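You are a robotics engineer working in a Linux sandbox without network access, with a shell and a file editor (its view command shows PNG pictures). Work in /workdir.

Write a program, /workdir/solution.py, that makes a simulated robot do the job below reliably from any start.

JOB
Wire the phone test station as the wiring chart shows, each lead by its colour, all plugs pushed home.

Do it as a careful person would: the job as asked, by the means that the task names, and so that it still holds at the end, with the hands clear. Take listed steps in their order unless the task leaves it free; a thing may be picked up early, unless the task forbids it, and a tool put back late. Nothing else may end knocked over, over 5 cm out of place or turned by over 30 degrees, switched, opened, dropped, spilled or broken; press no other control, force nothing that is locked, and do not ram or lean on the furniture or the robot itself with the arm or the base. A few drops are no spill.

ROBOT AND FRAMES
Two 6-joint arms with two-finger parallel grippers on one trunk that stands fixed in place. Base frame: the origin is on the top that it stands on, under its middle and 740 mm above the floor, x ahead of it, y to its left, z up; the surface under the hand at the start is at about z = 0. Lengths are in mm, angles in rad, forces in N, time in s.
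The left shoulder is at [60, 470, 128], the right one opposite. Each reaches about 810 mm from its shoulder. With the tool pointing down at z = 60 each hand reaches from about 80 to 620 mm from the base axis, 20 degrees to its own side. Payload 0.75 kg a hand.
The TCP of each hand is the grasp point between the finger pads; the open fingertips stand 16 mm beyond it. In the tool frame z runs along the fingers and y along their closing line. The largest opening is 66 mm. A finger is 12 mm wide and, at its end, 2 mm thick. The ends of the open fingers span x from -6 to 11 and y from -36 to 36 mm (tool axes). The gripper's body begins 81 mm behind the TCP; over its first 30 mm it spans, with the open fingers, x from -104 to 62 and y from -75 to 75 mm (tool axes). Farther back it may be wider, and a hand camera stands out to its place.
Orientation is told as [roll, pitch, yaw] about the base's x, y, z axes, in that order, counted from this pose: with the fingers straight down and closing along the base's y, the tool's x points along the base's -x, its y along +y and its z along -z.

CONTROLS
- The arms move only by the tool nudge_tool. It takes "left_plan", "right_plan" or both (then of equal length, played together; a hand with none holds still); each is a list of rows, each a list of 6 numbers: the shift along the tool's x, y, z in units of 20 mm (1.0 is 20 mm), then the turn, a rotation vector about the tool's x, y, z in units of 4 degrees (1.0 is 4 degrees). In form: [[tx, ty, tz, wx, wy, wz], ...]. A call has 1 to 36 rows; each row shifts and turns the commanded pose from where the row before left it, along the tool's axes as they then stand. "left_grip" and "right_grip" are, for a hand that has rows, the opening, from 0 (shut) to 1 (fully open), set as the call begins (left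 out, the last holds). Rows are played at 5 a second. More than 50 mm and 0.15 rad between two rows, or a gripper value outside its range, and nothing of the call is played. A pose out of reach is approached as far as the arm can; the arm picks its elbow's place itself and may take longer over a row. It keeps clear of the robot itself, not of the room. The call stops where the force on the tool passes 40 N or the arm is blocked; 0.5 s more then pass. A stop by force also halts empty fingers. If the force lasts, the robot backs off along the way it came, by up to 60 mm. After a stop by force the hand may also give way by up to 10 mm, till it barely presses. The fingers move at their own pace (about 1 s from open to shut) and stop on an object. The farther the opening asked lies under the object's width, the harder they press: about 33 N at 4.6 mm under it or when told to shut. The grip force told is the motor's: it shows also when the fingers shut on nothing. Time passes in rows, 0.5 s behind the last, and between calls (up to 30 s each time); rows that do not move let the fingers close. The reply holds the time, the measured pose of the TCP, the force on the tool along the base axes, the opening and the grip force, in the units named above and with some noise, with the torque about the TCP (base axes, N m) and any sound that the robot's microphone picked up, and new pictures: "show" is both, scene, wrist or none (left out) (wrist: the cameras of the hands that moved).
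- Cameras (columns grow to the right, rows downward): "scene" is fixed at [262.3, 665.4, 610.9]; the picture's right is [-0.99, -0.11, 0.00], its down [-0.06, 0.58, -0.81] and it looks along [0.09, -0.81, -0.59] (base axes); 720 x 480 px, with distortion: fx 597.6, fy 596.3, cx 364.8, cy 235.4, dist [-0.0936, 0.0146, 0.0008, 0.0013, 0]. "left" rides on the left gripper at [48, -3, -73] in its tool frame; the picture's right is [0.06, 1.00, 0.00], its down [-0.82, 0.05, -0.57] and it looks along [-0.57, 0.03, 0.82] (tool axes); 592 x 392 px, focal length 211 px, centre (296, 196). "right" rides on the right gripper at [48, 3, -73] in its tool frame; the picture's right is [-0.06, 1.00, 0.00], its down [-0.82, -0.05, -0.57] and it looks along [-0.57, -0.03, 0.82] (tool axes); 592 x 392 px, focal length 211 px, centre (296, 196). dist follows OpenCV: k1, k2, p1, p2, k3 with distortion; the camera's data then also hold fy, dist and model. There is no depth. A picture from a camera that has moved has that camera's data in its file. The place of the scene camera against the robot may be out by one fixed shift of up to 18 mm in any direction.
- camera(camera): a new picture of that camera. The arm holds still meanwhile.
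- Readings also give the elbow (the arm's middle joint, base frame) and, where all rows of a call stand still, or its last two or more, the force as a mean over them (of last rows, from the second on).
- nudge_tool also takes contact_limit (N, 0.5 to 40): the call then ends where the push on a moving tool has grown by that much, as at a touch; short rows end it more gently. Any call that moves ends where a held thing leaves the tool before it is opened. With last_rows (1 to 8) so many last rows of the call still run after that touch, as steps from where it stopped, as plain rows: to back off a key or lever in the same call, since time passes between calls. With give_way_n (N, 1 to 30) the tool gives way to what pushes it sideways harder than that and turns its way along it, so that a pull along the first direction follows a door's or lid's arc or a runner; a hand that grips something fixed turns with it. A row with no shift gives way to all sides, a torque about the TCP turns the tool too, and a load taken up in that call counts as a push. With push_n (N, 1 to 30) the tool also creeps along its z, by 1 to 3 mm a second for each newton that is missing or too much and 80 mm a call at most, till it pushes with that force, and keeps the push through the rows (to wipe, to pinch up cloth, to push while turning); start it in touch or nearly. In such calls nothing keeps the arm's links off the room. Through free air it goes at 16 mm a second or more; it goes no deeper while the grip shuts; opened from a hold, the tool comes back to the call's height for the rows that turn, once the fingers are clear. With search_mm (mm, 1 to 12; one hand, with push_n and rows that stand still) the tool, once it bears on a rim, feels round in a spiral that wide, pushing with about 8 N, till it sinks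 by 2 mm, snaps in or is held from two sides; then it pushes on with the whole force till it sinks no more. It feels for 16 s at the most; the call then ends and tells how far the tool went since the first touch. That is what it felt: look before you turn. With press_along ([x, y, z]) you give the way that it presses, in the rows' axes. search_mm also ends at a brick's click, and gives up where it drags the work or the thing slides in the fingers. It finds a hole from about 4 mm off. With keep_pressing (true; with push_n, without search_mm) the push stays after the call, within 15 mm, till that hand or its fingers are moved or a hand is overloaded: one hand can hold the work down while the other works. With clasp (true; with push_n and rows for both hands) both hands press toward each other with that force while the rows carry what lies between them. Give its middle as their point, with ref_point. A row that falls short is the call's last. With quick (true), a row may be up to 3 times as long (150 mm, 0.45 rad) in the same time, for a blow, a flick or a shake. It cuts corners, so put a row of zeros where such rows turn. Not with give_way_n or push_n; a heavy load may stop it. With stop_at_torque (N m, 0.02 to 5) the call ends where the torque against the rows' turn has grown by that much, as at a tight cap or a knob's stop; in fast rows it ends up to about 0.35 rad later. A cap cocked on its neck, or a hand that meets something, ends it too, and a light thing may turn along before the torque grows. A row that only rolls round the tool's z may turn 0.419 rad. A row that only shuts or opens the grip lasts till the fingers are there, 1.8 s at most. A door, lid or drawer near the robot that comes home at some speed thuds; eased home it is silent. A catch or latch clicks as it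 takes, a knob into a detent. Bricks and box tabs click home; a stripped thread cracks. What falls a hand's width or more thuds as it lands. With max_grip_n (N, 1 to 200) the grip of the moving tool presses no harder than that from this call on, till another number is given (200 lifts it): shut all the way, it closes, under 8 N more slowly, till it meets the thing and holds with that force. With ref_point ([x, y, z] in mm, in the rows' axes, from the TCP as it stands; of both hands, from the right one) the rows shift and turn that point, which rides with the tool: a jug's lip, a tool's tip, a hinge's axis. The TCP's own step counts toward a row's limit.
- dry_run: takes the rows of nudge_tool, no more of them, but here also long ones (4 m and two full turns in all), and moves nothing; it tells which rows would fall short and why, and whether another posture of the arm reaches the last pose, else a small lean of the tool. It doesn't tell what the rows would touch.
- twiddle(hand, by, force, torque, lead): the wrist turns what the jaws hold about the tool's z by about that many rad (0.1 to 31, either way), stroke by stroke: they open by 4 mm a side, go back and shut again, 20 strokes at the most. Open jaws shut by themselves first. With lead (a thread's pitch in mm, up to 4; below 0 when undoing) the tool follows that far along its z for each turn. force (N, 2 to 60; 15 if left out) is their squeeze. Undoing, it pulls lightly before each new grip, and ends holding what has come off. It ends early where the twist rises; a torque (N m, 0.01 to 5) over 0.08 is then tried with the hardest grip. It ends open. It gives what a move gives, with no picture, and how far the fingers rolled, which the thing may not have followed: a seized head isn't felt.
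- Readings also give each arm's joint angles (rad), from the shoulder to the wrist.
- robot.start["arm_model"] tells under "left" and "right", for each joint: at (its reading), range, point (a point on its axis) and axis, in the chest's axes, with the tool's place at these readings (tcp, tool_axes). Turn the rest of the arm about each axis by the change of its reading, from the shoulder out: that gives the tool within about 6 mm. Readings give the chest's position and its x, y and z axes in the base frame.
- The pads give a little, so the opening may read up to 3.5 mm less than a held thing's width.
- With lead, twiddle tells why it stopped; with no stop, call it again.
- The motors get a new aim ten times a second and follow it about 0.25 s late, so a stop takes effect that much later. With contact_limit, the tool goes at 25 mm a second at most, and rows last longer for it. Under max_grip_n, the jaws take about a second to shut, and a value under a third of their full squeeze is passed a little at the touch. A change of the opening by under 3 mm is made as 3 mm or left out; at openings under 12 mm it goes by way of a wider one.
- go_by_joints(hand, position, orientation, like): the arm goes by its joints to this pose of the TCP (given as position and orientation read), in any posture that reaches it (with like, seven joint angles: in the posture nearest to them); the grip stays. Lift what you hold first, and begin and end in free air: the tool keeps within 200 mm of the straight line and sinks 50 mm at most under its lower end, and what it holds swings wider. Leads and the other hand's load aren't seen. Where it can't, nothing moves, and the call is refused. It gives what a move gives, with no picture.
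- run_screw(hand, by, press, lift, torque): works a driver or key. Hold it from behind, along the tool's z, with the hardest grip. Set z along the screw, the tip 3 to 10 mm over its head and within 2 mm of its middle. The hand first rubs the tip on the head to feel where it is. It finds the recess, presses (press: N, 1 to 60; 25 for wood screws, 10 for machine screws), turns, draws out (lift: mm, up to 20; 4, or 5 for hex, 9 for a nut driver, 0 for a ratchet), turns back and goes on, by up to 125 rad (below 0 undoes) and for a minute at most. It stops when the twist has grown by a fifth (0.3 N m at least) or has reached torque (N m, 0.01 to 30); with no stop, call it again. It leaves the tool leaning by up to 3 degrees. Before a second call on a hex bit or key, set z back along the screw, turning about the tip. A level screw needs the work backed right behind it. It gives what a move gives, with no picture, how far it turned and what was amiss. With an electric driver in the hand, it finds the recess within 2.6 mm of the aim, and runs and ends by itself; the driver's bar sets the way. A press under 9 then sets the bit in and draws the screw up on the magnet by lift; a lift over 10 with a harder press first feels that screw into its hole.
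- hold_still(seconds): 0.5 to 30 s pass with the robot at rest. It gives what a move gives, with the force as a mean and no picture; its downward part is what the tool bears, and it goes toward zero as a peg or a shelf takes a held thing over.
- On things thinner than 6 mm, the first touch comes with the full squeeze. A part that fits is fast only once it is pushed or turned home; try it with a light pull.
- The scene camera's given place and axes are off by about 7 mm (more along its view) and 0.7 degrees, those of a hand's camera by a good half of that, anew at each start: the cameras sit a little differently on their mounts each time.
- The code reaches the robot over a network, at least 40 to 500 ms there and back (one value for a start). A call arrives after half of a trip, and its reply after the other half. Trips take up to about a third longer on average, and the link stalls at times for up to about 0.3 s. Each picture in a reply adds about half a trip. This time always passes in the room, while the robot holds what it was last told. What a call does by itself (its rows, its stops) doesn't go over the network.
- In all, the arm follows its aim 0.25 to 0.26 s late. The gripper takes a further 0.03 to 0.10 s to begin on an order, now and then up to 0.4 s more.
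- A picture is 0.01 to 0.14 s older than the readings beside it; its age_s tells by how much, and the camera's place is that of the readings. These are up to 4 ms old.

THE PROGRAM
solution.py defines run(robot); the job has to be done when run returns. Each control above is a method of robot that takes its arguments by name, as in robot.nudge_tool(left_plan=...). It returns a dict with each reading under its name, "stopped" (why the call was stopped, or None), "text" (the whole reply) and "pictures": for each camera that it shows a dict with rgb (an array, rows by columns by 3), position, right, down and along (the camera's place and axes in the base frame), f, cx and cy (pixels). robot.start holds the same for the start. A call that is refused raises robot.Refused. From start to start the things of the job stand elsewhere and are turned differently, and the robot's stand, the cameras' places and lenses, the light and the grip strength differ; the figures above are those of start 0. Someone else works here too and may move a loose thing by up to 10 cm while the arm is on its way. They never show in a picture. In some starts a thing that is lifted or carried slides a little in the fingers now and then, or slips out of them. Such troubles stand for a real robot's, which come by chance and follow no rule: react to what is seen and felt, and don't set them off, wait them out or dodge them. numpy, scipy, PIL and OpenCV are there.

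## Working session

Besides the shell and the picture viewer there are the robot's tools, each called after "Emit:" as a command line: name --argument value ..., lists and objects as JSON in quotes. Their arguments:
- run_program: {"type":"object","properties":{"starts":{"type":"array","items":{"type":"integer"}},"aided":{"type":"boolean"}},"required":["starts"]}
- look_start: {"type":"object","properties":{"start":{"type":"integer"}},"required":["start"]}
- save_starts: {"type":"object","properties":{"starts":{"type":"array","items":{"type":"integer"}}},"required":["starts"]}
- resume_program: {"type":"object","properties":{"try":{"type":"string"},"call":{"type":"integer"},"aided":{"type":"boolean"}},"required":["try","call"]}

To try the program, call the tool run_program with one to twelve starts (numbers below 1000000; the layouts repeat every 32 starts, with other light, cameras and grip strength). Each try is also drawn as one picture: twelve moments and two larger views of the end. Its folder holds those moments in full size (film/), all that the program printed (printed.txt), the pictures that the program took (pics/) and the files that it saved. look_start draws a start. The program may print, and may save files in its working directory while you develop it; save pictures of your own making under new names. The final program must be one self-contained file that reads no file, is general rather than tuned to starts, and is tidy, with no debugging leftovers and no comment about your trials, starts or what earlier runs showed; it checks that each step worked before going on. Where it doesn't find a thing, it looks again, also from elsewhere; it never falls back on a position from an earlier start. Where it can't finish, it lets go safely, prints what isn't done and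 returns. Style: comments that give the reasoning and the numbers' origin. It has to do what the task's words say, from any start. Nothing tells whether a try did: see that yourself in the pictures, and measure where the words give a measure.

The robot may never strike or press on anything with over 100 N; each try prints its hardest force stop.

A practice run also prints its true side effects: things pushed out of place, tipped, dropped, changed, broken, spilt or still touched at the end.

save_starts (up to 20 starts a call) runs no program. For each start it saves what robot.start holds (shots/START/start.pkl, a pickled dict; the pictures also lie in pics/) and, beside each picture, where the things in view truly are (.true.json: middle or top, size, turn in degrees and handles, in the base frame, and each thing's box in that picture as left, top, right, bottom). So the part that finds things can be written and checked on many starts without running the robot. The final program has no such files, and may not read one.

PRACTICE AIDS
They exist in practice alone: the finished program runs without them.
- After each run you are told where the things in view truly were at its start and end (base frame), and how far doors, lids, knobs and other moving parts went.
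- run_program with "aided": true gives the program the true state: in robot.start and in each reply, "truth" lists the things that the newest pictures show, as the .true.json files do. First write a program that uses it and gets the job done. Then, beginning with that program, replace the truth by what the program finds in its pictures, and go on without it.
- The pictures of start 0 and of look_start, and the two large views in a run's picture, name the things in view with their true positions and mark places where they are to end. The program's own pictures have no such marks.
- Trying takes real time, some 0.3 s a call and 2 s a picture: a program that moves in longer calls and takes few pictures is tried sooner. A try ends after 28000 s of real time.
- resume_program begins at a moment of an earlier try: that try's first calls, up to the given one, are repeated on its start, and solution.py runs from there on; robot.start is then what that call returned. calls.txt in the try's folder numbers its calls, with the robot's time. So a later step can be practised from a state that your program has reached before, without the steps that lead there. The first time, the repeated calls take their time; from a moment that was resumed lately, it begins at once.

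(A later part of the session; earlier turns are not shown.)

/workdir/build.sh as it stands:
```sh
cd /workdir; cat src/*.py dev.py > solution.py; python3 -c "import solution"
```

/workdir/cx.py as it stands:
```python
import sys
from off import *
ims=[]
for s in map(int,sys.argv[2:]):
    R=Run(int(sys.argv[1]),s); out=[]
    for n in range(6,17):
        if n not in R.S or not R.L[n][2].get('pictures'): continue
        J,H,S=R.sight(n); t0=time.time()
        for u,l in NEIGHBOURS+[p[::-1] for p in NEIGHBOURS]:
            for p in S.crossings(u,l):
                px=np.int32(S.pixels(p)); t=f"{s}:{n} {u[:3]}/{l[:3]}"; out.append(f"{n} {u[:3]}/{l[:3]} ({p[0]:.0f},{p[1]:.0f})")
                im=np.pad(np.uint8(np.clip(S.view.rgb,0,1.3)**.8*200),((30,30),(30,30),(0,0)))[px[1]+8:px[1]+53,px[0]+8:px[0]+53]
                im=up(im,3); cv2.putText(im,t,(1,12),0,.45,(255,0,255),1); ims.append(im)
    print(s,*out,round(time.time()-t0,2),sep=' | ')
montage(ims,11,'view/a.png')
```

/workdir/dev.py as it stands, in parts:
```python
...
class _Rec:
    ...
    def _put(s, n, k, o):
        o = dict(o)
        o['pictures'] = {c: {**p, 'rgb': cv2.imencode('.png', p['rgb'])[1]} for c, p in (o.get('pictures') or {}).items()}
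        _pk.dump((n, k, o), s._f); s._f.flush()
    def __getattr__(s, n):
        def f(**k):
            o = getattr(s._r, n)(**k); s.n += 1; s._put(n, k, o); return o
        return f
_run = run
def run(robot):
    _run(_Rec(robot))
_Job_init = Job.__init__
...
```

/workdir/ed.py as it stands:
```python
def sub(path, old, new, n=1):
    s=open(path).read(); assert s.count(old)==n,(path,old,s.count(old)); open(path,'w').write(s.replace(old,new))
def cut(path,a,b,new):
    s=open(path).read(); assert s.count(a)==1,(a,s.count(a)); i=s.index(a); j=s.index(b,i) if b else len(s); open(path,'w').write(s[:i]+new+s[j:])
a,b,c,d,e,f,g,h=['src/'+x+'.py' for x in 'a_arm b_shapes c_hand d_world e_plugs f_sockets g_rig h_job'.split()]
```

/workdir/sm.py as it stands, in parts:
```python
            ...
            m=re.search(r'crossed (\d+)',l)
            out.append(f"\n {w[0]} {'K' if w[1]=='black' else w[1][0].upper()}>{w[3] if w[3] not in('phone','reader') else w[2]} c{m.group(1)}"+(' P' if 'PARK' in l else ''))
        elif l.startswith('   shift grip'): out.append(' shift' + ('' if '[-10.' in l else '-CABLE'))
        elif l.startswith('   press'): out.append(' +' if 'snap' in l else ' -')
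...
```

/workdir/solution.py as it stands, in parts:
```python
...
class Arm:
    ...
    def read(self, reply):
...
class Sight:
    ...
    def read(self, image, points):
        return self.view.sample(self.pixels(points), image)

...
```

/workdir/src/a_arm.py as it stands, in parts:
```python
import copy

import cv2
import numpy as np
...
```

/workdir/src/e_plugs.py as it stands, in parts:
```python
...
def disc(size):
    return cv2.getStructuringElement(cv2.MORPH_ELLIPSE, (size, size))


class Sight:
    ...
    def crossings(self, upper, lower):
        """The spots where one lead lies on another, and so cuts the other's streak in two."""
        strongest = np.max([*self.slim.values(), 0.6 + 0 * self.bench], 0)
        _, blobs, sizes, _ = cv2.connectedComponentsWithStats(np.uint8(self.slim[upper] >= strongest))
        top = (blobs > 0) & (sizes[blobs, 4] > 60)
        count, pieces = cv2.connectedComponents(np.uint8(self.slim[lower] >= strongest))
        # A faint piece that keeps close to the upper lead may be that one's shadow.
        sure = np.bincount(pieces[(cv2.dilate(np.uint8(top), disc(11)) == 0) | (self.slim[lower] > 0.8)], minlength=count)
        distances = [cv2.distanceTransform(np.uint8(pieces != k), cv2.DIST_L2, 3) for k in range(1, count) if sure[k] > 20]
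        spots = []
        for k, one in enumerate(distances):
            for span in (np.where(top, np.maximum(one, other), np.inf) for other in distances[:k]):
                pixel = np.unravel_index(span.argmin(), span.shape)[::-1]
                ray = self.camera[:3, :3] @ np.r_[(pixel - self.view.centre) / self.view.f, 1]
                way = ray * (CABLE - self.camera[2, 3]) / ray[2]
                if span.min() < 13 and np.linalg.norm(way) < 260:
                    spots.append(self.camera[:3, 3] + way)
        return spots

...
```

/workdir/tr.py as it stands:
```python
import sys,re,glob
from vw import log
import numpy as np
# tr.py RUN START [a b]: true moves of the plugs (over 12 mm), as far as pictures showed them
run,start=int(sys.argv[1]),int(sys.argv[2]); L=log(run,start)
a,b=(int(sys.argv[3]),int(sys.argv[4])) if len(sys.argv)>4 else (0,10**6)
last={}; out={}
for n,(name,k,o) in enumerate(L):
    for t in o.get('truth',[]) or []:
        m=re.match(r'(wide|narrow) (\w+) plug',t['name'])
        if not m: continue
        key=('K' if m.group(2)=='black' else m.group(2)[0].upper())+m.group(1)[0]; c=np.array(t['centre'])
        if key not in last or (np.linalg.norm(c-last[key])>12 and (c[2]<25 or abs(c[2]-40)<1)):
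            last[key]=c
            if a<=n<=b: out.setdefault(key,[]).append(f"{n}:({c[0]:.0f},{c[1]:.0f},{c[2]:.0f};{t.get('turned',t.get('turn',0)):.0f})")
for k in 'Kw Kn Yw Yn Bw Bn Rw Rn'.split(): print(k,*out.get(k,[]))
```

View /workdir/view/a.png

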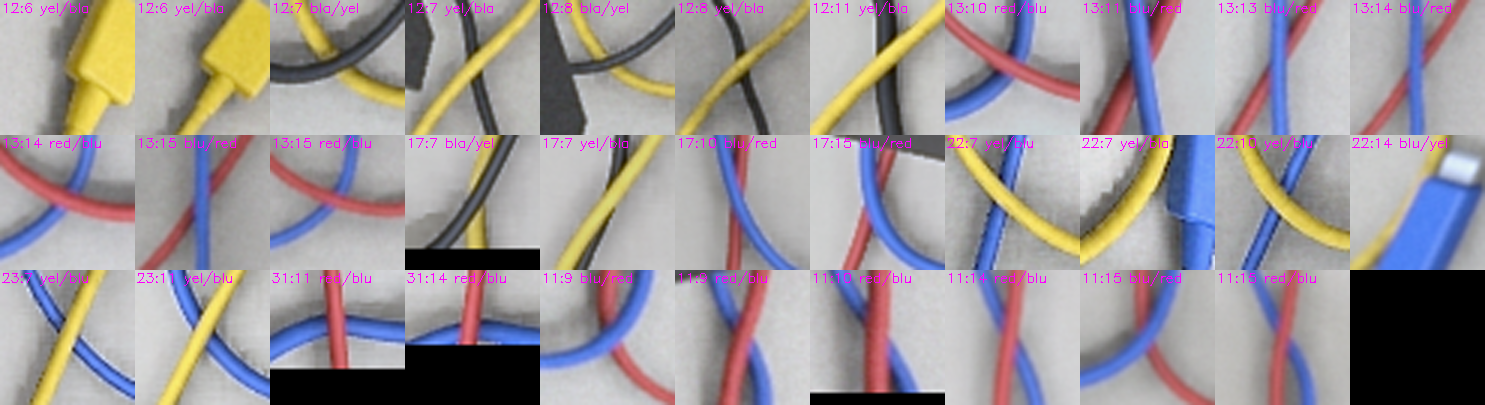

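```bash
cd /workdir && cat > p1.py <<'EOF'
from ed import *
cut(e,'''        _, blobs, sizes, _ = cv2.connectedComponentsWithStats(np.uint8(self.slim[upper] >= strongest))''','''                pixel = np.unravel_index(span''','''        top = np.uint8(self.slim[upper] >= strongest)
        # A plug hides what merely lies beside it, so only the cable counts.
        _, blobs, sizes, _ = cv2.connectedComponentsWithStats(top & 1 - cv2.dilate(cv2.erode(top, disc(9)), disc(17)))
        cable = (blobs > 0) & (sizes[blobs, 4] > 60)
        count, pieces, sizes, _ = cv2.connectedComponentsWithStats(np.uint8(self.slim[lower] >= strongest))
        # Pieces that both keep close to the upper lead may be that one's shadow.
        away = np.bincount(pieces[cv2.dilate(top, disc(15)) == 0], minlength=count) > 40
        distances = {k: cv2.distanceTransform(np.uint8(pieces != k), cv2.DIST_L2, 3) for k in range(1, count) if sizes[k, 4] > 25}
        spots = []
        for one, other in itertools.combinations(distances, 2):
            if away[one] or away[other]:
                span = np.where(cable, np.maximum(distances[one], distances[other]), np.inf)
''')
sub(a,'import copy\n','import copy\nimport itertools\n')
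EOF
python3 p1.py; python3 cx.py 26 12 13 17 22 23 31 11
```

```text
12 | 7 bla/yel (195,90) | 7 yel/bla (271,81) | 8 bla/yel (197,91) | 8 yel/bla (273,81) | 11 yel/bla (275,86) | 0.06
13 | 10 red/blu (113,-110) | 11 blu/red (206,-126) | 13 blu/red (201,-123) | 14 blu/red (201,-122) | 14 red/blu (109,-109) | 15 blu/red (200,-123) | 15 red/blu (110,-110) | 0.06
17 | 7 bla/yel (176,182) | 7 yel/bla (228,167) | 10 blu/red (177,-72) | 15 blu/red (172,-69) | 0.04
22 | 7 yel/blu (70,140) | 7 yel/bla (77,79) | 10 yel/blu (69,146) | 0.09
23 | 7 yel/blu (88,49) | 11 yel/blu (90,50) | 0.05
31 | 11 red/blu (127,-95) | 14 red/blu (130,-91) | 0.06
11 | 9 blu/red (57,-135) | 9 red/blu (94,-140) | 10 red/blu (94,-139) | 14 red/blu (99,-137) | 15 blu/red (62,-133) | 15 red/blu (99,-136) | 0.06
```

```bash
cd /workdir && cat > p1.py <<'EOF'
from ed import *
sub(e,'''pieces[cv2.dilate(top, disc(15)) == 0], minlength=count) > 40''','''pieces[(cv2.dilate(top, disc(15)) == 0) & (self.slim[lower] > 0.85)], minlength=count) > 30''')
sub('dev.py','''        o = getattr(s._r, n)(**k); s.n += 1; s._put(n, k, o); return o
    return f
_Rec.__getattr__''','''        if s.n > 620: raise _Enough()
        o = getattr(s._r, n)(**k); s.n += 1; s._put(n, k, o); return o
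    return f
_Rec.__getattr__''')
sub('dev.py','''    _run(_Rec(robot))''','''    try: _run(_Rec(robot))
    except _Enough: print("cut short")
class _Enough(Exception): pass''')
EOF
python3 p1.py; python3 cx.py 26 12 17 22; sh build.sh; python3 -c "import solution"; python3 -m pyflakes solution.py 2>/dev/null | head; cat >> sm.py <<'EOF'
EOF
python3 - <<'EOF'
s=open('/workdir/sm.py').read()
s=s.replace("""        elif l.startswith('   shift grip')""","""        elif l.startswith('sweep'): out.append('\\n S '+' '.join(x for x in w if '/' in x))
        elif l.startswith('pass'): out.append('\\n PASS '+' '.join(w[1:]))
        elif l.startswith('   shift grip')""").replace("""(' P' if 'PARK' in l else '')""","""(' P' if 'PARK' in l else ' UNLINK' if 'UNLINK' in l else '')""")
open('/workdir/sm.py','w').write(s)
EOF
```

```text
12 | 7 bla/yel (195,90) | 7 yel/bla (271,81) | 8 bla/yel (197,91) | 8 yel/bla (273,81) | 11 yel/bla (275,86) | 0.06
17 | 7 bla/yel (176,182) | 7 yel/bla (228,167) | 10 blu/red (177,-72) | 15 blu/red (172,-69) | 0.04
22 | 7 yel/blu (70,140) | 7 yel/bla (77,79) | 10 yel/blu (69,146) | 0.07
```

Emit:
run_program --starts '[10,12,15,17,21,22]' --aided true

```text
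start 10: the program ran to its end; ended at 588 s after 281 calls; force stops 0; side effects: none; picture: runs/027_start10/film.png
truly, at the start (base frame, mm): yellow test lead middle [197.0, -11.0, 3.0]; wide yellow plug middle [309.0, 38.0, 5.0], turned -84.0 degrees; narrow yellow plug middle [316.0, -32.0, 4.0], turned -84.0 degrees; black test lead middle [209.0, 206.0, 2.0]; wide black plug middle [327.0, 179.0, 5.0], turned -120.0 degrees; narrow black plug middle [292.0, 119.0, 4.0], turned -120.0 degrees; red test lead middle [186.0, -163.0, 2.0]; wide red plug middle [304.0, -193.0, 5.0], turned -121.0 degrees; narrow red plug middle [266.0, -253.0, 4.0], turned -121.0 degrees; blue test lead middle [137.0, -39.0, 2.0]; wide blue plug middle [257.0, -19.0, 5.0], turned -98.0 degrees; narrow blue plug middle [246.0, -89.0, 4.0], turned -98.0 degrees; wiring chart middle [625.0, 16.0, 162.0], turned -93.0 degrees
truly, at the end (base frame, mm): yellow test lead middle [276.0, 187.0, 22.0]; wide yellow plug middle [380.0, 148.0, 40.0], turned -90.0 degrees; narrow yellow plug middle [379.0, 235.0, 40.0], turned -90.0 degrees; black test lead middle [274.0, -5.0, 22.0]; wide black plug middle [380.0, 92.0, 41.0], turned -90.0 degrees; narrow black plug middle [379.0, -100.0, 40.0], turned -90.0 degrees; red test lead middle [296.0, -97.0, 23.0]; wide red plug middle [380.0, -190.0, 40.0], turned -92.0 degrees; narrow red plug middle [379.0, 0.0, 40.0], turned -89.0 degrees; blue test lead middle [275.0, -270.0, 20.0]; wide blue plug middle [381.0, -315.0, 40.0], turned -90.0 degrees; narrow blue plug middle [379.0, -239.0, 40.0], turned -90.0 degrees
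home 8 calls 281

start 12: the program ran to its end; ended at 1274 s after 545 calls; force stops 0; side effects: none; picture: runs/027_start12/film.png
truly, at the start (base frame, mm): yellow test lead middle [269.0, 45.0, 3.0]; wide yellow plug middle [385.0, 6.0, 5.0], turned -126.0 degrees; narrow yellow plug middle [342.0, -50.0, 4.0], turned -125.0 degrees; black test lead middle [278.0, 125.0, 3.0]; wide black plug middle [368.0, 205.0, 5.0], turned -65.0 degrees; narrow black plug middle [398.0, 142.0, 4.0], turned -65.0 degrees; red test lead middle [165.0, -195.0, 2.0]; wide red plug middle [281.0, -231.0, 5.0], turned -124.0 degrees; narrow red plug middle [240.0, -289.0, 4.0], turned -124.0 degrees; blue test lead middle [217.0, -77.0, 2.0]; wide blue plug middle [335.0, -103.0, 5.0], turned -119.0 degrees; narrow blue plug middle [300.0, -164.0, 4.0], turned -119.0 degrees; wiring chart middle [667.0, -74.0, 162.0], turned -91.0 degrees
truly, at the end (base frame, mm): yellow test lead middle [354.0, 80.0, 31.0]; wide yellow plug middle [430.0, 99.0, 40.0], turned -91.0 degrees; narrow yellow plug middle [429.0, 185.0, 40.0], turned -89.0 degrees; black test lead middle [345.0, -37.0, 26.0]; wide black plug middle [430.0, 42.0, 40.0], turned -90.0 degrees; narrow black plug middle [429.0, -149.0, 40.0], turned -92.0 degrees; red test lead middle [372.0, -96.0, 26.0]; wide red plug middle [431.0, -241.0, 40.0], turned -90.0 degrees; narrow red plug middle [429.0, -50.0, 40.0], turned -89.0 degrees; blue test lead middle [325.0, -324.0, 21.0]; wide blue plug middle [431.0, -365.0, 40.0], turned -91.0 degrees; narrow blue plug middle [429.0, -289.0, 40.0], turned -90.0 degrees; yellow cloth middle [381.0, 523.0, 25.0], its own corners [[423.0, 411.0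, 3.0], [407.0, 519.0, 11.0], [269.0, 598.0, 3.0], [467.0, 587.0, 3.0]], 27% lying open
home 8 calls 545

start 15: the program ran to its end; ended at 732 s after 303 calls; force stops 0; side effects: none; picture: runs/027_start15/film.png
truly, at the start (base frame, mm): yellow test lead middle [70.0, 112.0, 2.0]; wide yellow plug middle [192.0, 107.0, 5.0], turned -109.0 degrees; narrow yellow plug middle [168.0, 41.0, 4.0], turned -109.0 degrees; black test lead middle [136.0, 254.0, 2.0]; wide black plug middle [235.0, 325.0, 5.0], turned -71.0 degrees; narrow black plug middle [256.0, 259.0, 4.0], turned -71.0 degrees; red test lead middle [11.0, -122.0, 3.0]; wide red plug middle [131.0, -118.0, 5.0], turned -106.0 degrees; narrow red plug middle [114.0, -190.0, 4.0], turned -106.0 degrees; blue test lead middle [111.0, -113.0, 2.0]; wide blue plug middle [203.0, -35.0, 5.0], turned -71.0 degrees; narrow blue plug middle [232.0, -100.0, 4.0], turned -67.0 degrees; wiring chart middle [516.0, -37.0, 162.0], turned -92.0 degrees; yellow cloth middle [232.0, 623.0, 25.0], its own corners [[273.0, 511.0, 3.0], [257.0, 619.0, 11.0], [119.0, 698.0, 3.0], [317.0, 687.0, 3.0]], 27% lying open
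truly, at the end (base frame, mm): yellow test lead middle [166.0, 237.0, 22.0]; wide yellow plug middle [280.0, 198.0, 40.0], turned 90.0 degrees; narrow yellow plug middle [279.0, 285.0, 40.0], turned 90.0 degrees; black test lead middle [174.0, 48.0, 19.0]; wide black plug middle [280.0, 142.0, 40.0], turned -90.0 degrees; narrow black plug middle [279.0, -50.0, 40.0], turned -91.0 degrees; red test lead middle [194.0, -47.0, 25.0]; wide red plug middle [280.0, -141.0, 40.0], turned -90.0 degrees; narrow red plug middle [279.0, 50.0, 40.0], turned -90.0 degrees; blue test lead middle [176.0, -233.0, 22.0]; wide blue plug middle [280.0, -265.0, 41.0], turned -90.0 degrees; narrow blue plug middle [279.0, -189.0, 40.0], turned -90.0 degrees
home 8 calls 303

start 17: the program ran to its end; ended at 646 s after 323 calls; force stops 0; side effects: none; picture: runs/027_start17/film.png
truly, at the start (base frame, mm): yellow test lead middle [231.0, 125.0, 3.0]; wide yellow plug middle [336.0, 96.0, 5.0], turned -125.0 degrees; narrow yellow plug middle [329.0, 44.0, 4.0], turned -119.0 degrees; black test lead middle [244.0, 202.0, 3.0]; wide black plug middle [368.0, 218.0, 5.0], turned -94.0 degrees; narrow black plug middle [351.0, 159.0, 4.0], turned -96.0 degrees; red test lead middle [171.0, -107.0, 2.0]; wide red plug middle [292.0, -93.0, 5.0], turned -100.0 degrees; narrow red plug middle [279.0, -161.0, 4.0], turned -100.0 degrees; blue test lead middle [232.0, -104.0, 3.0]; wide blue plug middle [324.0, -43.0, 5.0], turned -60.0 degrees; narrow blue plug middle [358.0, -105.0, 4.0], turned -60.0 degrees; wiring chart middle [670.0, -73.0, 162.0], turned -88.0 degrees
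truly, at the end (base frame, mm): yellow test lead middle [326.0, 194.0, 22.0]; wide yellow plug middle [430.0, 148.0, 40.0], turned -90.0 degrees; narrow yellow plug middle [429.0, 235.0, 40.0], turned -90.0 degrees; black test lead middle [324.0, -4.0, 19.0]; wide black plug middle [430.0, 92.0, 40.0], turned -89.0 degrees; narrow black plug middle [429.0, -100.0, 40.0], turned -90.0 degrees; red test lead middle [344.0, -98.0, 24.0]; wide red plug middle [430.0, -191.0, 40.0], turned -91.0 degrees; narrow red plug middle [429.0, 0.0, 40.0], turned -90.0 degrees; blue test lead middle [325.0, -276.0, 20.0]; wide blue plug middle [430.0, -315.0, 39.0], turned -90.0 degrees; narrow blue plug middle [429.0, -239.0, 40.0], turned -89.0 degrees; yellow cloth middle [381.0, 573.0, 25.0], its own corners [[423.0, 461.0, 3.0], [407.0, 569.0, 11.0], [269.0, 648.0, 3.0], [467.0, 637.0, 3.0]], 27% lying open
home 8 calls 323

start 21: the program ran to its end; ended at 681 s after 311 calls; force stops 0; side effects: none; picture: runs/027_start21/film.png
truly, at the start (base frame, mm): yellow test lead middle [276.0, 127.0, 3.0]; wide yellow plug middle [396.0, 130.0, 5.0], turned -106.0 degrees; narrow yellow plug middle [375.0, 63.0, 4.0], turned -106.0 degrees; black test lead middle [259.0, 276.0, 2.0]; wide black plug middle [374.0, 237.0, 5.0], turned -125.0 degrees; narrow black plug middle [333.0, 181.0, 4.0], turned -125.0 degrees; red test lead middle [192.0, -132.0, 2.0]; wide red plug middle [282.0, -50.0, 5.0], turned -64.0 degrees; narrow red plug middle [311.0, -113.0, 4.0], turned -64.0 degrees; blue test lead middle [176.0, 64.0, 2.0]; wide blue plug middle [295.0, 90.0, 5.0], turned -94.0 degrees; narrow blue plug middle [288.0, 20.0, 4.0], turned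 -94.0 degrees; wiring chart middle [646.0, -21.0, 162.0], turned -95.0 degrees
truly, at the end (base frame, mm): yellow test lead middle [330.0, 231.0, 21.0]; wide yellow plug middle [430.0, 198.0, 40.0], turned -90.0 degrees; narrow yellow plug middle [429.0, 285.0, 40.0], turned -90.0 degrees; black test lead middle [324.0, 46.0, 20.0]; wide black plug middle [430.0, 142.0, 40.0], turned -90.0 degrees; narrow black plug middle [429.0, -49.0, 40.0], turned -91.0 degrees; red test lead middle [346.0, -48.0, 23.0]; wide red plug middle [430.0, -141.0, 40.0], turned -91.0 degrees; narrow red plug middle [429.0, 50.0, 41.0], turned -90.0 degrees; blue test lead middle [325.0, -227.0, 20.0]; wide blue plug middle [430.0, -265.0, 39.0], turned -91.0 degrees; narrow blue plug middle [429.0, -189.0, 40.0], turned -89.0 degrees
home 8 calls 311

start 22: the program ran to its end; ended at 1365 s after 621 calls; force stops 0; side effects: st blue lead is still touched; picture: runs/027_start22/film.png
truly, at the start (base frame, mm): yellow test lead middle [141.0, 118.0, 4.0]; wide yellow plug middle [243.0, 178.0, 5.0], turned -74.0 degrees; narrow yellow plug middle [261.0, 111.0, 4.0], turned -74.0 degrees; black test lead middle [111.0, 235.0, 2.0]; wide black plug middle [189.0, 328.0, 5.0], turned -56.0 degrees; narrow black plug middle [226.0, 269.0, 4.0], turned -56.0 degrees; red test lead middle [75.0, -163.0, 2.0]; wide red plug middle [193.0, -132.0, 5.0], turned -92.0 degrees; narrow red plug middle [189.0, -202.0, 4.0], turned -92.0 degrees; blue test lead middle [-13.0, 131.0, 2.0]; wide blue plug middle [108.0, 129.0, 5.0], turned -108.0 degrees; narrow blue plug middle [86.0, 62.0, 4.0], turned -108.0 degrees; wiring chart middle [527.0, 144.0, 162.0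], turned -92.0 degrees; power bank shell middle [215.0, -825.0, 17.0], turned 0.0 degrees
truly, at the end (base frame, mm): yellow test lead middle [186.0, 316.0, 26.0]; wide yellow plug middle [280.0, 249.0, 40.0], turned -92.0 degrees; narrow yellow plug middle [279.0, 334.0, 41.0], turned -88.0 degrees; black test lead middle [174.0, 94.0, 20.0]; wide black plug middle [280.0, 192.0, 40.0], turned -90.0 degrees; narrow black plug middle [279.0, 0.0, 40.0], turned -91.0 degrees; red test lead middle [201.0, 7.0, 23.0]; wide red plug middle [280.0, -91.0, 40.0], turned -91.0 degrees; narrow red plug middle [279.0, 100.0, 40.0], turned -89.0 degrees; blue test lead middle [3.0, 38.0, 32.0]; wide blue plug middle [121.0, 16.0, 13.0], turned 149.0 degrees; narrow blue plug middle [105.0, 35.0, 6.0], turned 72.0 degrees; yellow cloth middle [232.0, 673.0, 25.0], its own corners [[273.0, 561.0, 3.0], [257.0, 669.0, 11.0], [119.0, 748.0, 3.0], [317.0, 737.0, 3.0]], 27% lying open; wiring chart middle [527.0, 144.0, 162.0], turned -92.0 degrees
cut short
```

```bash
cd /workdir; cp -r src src_run027; python3 sm.py 27; python3 tr.py 27 12; python3 tr.py 27 22 | cut -c1-600
```

```text
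== 10 | S yellow/blue| PASS yellow black 218| 21 Y>READER c0 P shift| 38 Y>battery c0 +| PASS blue red -284| 70 B>IN c0 P shift| 87 B>POWER c0 +| 111 R>OUT c0 +| 133 R>green c28 +| 158 B>IN c0 +| 183 K>pink c0 shift| 199 K>pink c0 +| 223 K>PHONE c0 +| 246 Y>READER c131 +
== 12 | S yellow/black black/yellow shift| 31 Y>READER c0 UNLINK| S | PASS blue red -325| 58 B>IN c0 P shift| 77 B>POWER c0 +| 103 R>OUT c0 +| PASS yellow black 240| 138 Y>READER c0 P shift| 156 Y>battery c0 P shift| 216 K>pink c0 shift w8.0 !227 the arm can't get there| 231 K>pink c0 shift w8.0 !240 the arm can't get there| 244 K>pink c8 shift w8.0| 265 K>pink c0 +| 292 K>PHONE c170 w16.8| 306 K>PHONE c0 +| 358 Y>READER c122| 372 Y>READER c0 +| 398 Y>battery c0 +| 429 R>green c165 - +| 468 B>IN c0 +| I 497 PHONE 0.35 -0.6 0| I 498 PHONE 0.43 -0.4 -1| I 499 PHONE 0.14 8.7 0| I 503 OUT 0.0 10.0 -12| I 504 OUT 0.0 10.0 -12| I 505 OUT 0.0 10.0 -12| 509 R>OUT c18 +| I 536 PHONE 0.43 -0.2 1| I 537 PHONE 0.41 -0.2 0| I 538 PHONE 0.18 -0.7 1
== 15 | S red/blue| PASS yellow black 345| 21 Y>READER c0 P shift !33 left hand out of reach, approached as| 39 Y>battery c0 P shift| PASS red blue 0| 64 R>OUT c9 P shift| 79 R>green c0 +| 105 B>IN c0 +| 131 B>POWER c0 +| 160 R>OUT c0 +| 189 K>pink c0 +| 218 K>PHONE c48 +| 245 Y>READER c0 +| 269 Y>battery c0 +
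== 17 | S black/yellow yellow/black blue/red shift| 21 Y>READER c0 UNLINK| S black/yellow blue/red| PASS blue red -196| 48 B>IN c0 +| 79 B>POWER c0 +| 105 R>OUT c0 +| PASS black yellow 9| 134 K>pink c0 shift| 152 K>pink c0 +| 178 K>PHONE c57 P shift| 199 Y>READER c0 +| 221 Y>battery c0 +| 244 K>PHONE c0 +| 272 R>green c0 !283 the plug sits too askew in the| 287 R>green c0 +| I 314 PHONE 0.57 -0.0 1| I 315 PHONE 0.56 -0.1 1| I 316 PHONE 0.34 -0.5 1
== 21 | S yellow/blue| PASS yellow black 275| 21 Y>READER c0 P shift| 39 Y>battery c0 +| PASS blue red -145| 75 B>IN c0 +| 102 B>POWER c0 +| 129 R>OUT c0 +| 156 R>green c0 shift| 171 R>green c0 shift| 186 R>green c0 shift| 200 R>green c0 +| 226 K>pink c0 +| 251 K>PHONE c0 +| 277 Y>READER c65 +| I 305 pink 0.54 0.6 -1| I 306 pink 0.24 -2.7 -2
== 22 | S yellow/blue yellow/black| PASS yellow black 368| 32 Y>READER c0 P shift| 50 Y>battery c0 P shift| PASS blue red -233| 79 B>IN c0 P shift-CABLE w0.0 !88 the fingers are 0.0 mm apart on| 91 B>IN c0 P shift-CABLE !92 the plug isn't where it was| 95 B>IN c0 P shift-CABLE !96 the plug isn't where it was| 99 B>IN c0 P shift-CABLE w0.0 !108 the fingers are 0.0 mm apart on| 111 B>IN c0 P shift-CABLE !112 the plug isn't where it was| 115 B>IN c0 P shift-CABLE w0.0 !122 the fingers are 0.0 mm apart on| 125 B>IN c0 P shift-CABLE !126 the plug isn't where it was| 129 B>IN c0 P shift-CABLE !130 the plug isn't where it was| 133 B>POWER c0 P shift| 159 R>OUT c0 +| 181 R>green c0 shift| 196 R>green c0 - +| 268 K>pink c0 +| 295 K>PHONE c190 - +| 331 Y>battery c0 shift-CABLE w0.0 !341 the fingers are 0.0 mm apart on| 344 Y>battery c26 shift-CABLE w0.0 !353 the fingers are 0.0 mm apart on| 356 Y>battery c35 shift-CABLE !358 the plug isn't where it was| 361 Y>battery c34 shift-CABLE !363 the plug isn't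 where it was| 366 Y>battery c47 shift-CABLE w0.0 !375 the fingers are 0.0 mm apart on| 378 Y>battery c53 shift-CABLE !382 something is in the fingers' way| 385 Y>battery c78 shift-CABLE !390 something is in the fingers' way| 393 Y>battery c51 shift-CABLE w2.4| 409 Y>READER c0 shift| 424 Y>READER c2 +| 477 B>IN c0 !477 no hand can take the lead where| 478 B>IN c6 !478 no hand can take the lead where| 479 B>IN c2 !479 no hand can take the lead where| 480 B>IN c4 !480 no hand can take the lead where| 481 B>IN c6 !481 no hand can take the lead where| 482 B>IN c3 !482 no hand can take the lead where| 483 B>IN c3 !483 no hand can take the lead where| 484 B>IN c4 !484 no hand can take the lead where| 485 Y>battery c0 +| 544 B>IN c1 !544 no hand can take the lead where| 545 B>IN c5 !545 no hand can take the lead where| 546 B>IN c3 !546 no hand can take the lead where| 547 B>IN c4 !547 no hand can take the lead where| 548 B>IN c4 !548 no hand can take the lead where| 549 B>IN c2 !549 no hand can take the lead where| 550 B>IN c3 !550 no hand can take the lead where| 551 B>IN c3 !551 no hand can take the lead where| 567 B>IN c3 !567 no hand can take the lead where| 568 B>IN c4 !568 no hand can take the lead where| 569 B>IN c4 !569 no hand can take the lead where| 570 B>IN c3 !570 no hand can take the lead where| 571 B>IN c5 !571 no hand can take the lead where| 572 B>IN c1 !572 no hand can take the lead where| 573 B>IN c6 !573 no hand can take the lead where| 574 B>IN c2 !574 no hand can take the lead where| 599 B>IN c6 !599 no hand can take the lead where| 600 B>IN c2 !600 no hand can take the lead where| 601 B>IN c4 !601 no hand can take the lead where| 602 B>IN c3 !602 no hand can take the lead where| 603 B>IN c3 !603 no hand can take the lead where| 604 B>IN c4 !604 no hand can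 take the lead where| 605 B>IN c3 !605 no hand can take the lead where| 606 B>IN c3 !606 no hand can take the lead where
Kw 0:(368,205,5;0) 167:(362,217,9;0) 256:(332,-29,20;0) 257:(323,-40,24;0) 258:(327,-55,10;0) 275:(320,-187,5;0) 276:(331,-201,8;0) 277:(336,-212,7;0) 284:(342,-223,6;0) 302:(300,-241,23;0) 303:(303,-243,6;0) 305:(326,-269,5;0) 322:(417,43,40;0) 326:(430,42,40;0)
Kn 0:(398,142,4;0) 166:(389,140,12;0) 168:(382,148,6;0) 255:(366,151,9;0) 256:(367,119,4;0) 279:(417,-150,40;0) 418:(429,-149,40;0)
Yw 0:(385,6,5;0) 40:(384,178,22;0) 41:(385,177,6;0) 150:(316,312,20;0) 151:(316,312,7;0) 168:(328,306,7;0) 256:(317,273,7;0) 274:(312,262,6;0) 275:(290,101,5;0) 302:(298,40,5;0) 315:(309,79,5;0) 318:(317,99,5;0) 368:(271,103,24;0) 369:(270,104,9;0) 370:(298,134,6;0) 394:(430,98,40;0)
Yn 0:(342,-50,4;0) 149:(309,45,6;0) 152:(321,50,4;0) 168:(353,247,18;0) 169:(349,250,5;0) 256:(347,182,5;0) 275:(303,46,8;0) 280:(315,45,5;0) 302:(321,13,4;0) 315:(333,91,4;0) 392:(340,101,4;0) 413:(419,184,40;0)
Bw 0:(335,-103,5;0) 70:(329,-128,10;0) 71:(316,-174,6;0) 91:(401,-364,40;0) 92:(418,-365,40;0) 99:(431,-365,40;0)
Bn 0:(300,-164,4;0) 71:(319,-419,18;0) 72:(319,-420,4;0) 90:(329,-430,4;0) 92:(346,-448,4;0) 300:(361,-466,4;0) 492:(429,-289,40;0)
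Rw 0:(281,-231,5;0) 116:(403,-240,40;0) 117:(420,-239,40;0) 302:(347,-160,7;0) 315:(334,-141,7;0) 382:(339,-129,6;0) 409:(343,-116,5;0) 410:(335,-78,12;0) 421:(342,-71,5;0) 438:(347,-102,5;0) 450:(348,-115,5;0) 521:(418,-240,40;0) 528:(431,-241,40;0)
Rn 0:(240,-289,4;0) 300:(247,-311,4;0) 302:(240,-321,4;0) 315:(242,-153,4;0) 368:(251,-128,5;0) 383:(261,-116,5;0) 389:(271,-109,6;0) 410:(323,-53,11;0) 447:(429,-52,40;0)
Kw 0:(189,328,5;0) 309:(267,192,40;0) 316:(231,193,40;0) 318:(267,192,40;0) 323:(280,192,40;0)
Kn 0:(226,269,4;0) 284:(268,0,40;0)
Yw 0:(243,178,5;0) 45:(219,370,20;0) 47:(216,369,5;0) 61:(209,392,10;0) 62:(213,380,5;0) 315:(214,360,5;0) 405:(205,350,5;0) 420:(182,269,17;0) 422:(182,271,5;0) 494:(280,248,40;0)
Yn 0:(261,111,4;0) 44:(256,122,7;0) 45:(249,139,4;0) 62:(215,371,18;0) 306:(250,280,9;0) 307:(271,287,10;0) 308:(286,289,10;0) 315:(272,273,9;0) 316:(288,284,11;0) 326:(287,298,11;0) 327:(285,257,20;0) 328:(283,270,11;0) 389:(285,280,4;0) 404:(244,222,40;0) 405:(155,336,12;0) 420:(164,292,4;0) 436:(177,284,4;0) 501:(269,335,40;0)
Bw 0:(108,129,5;0) 144:(183,-59,16;0) 146:(120,-10,13;0) 209:(120,5,14;0)
Bn 0:(86,62,4;0) 144:(98,39,7;0)
Rw 0:(193,-132,5;0) 169:(233,-94,40;0) 170:(256,-92,40;0) 172:(273,-92,40;0)
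Rn 0:(189,-202,4;0) 191:(183,-15,18;0) 192:(182,-15,4;0) 212:(267,100,40;0) 225:(233,101,40;0) 226:(254,99,40;0) 236:(279,100,40;0)
```

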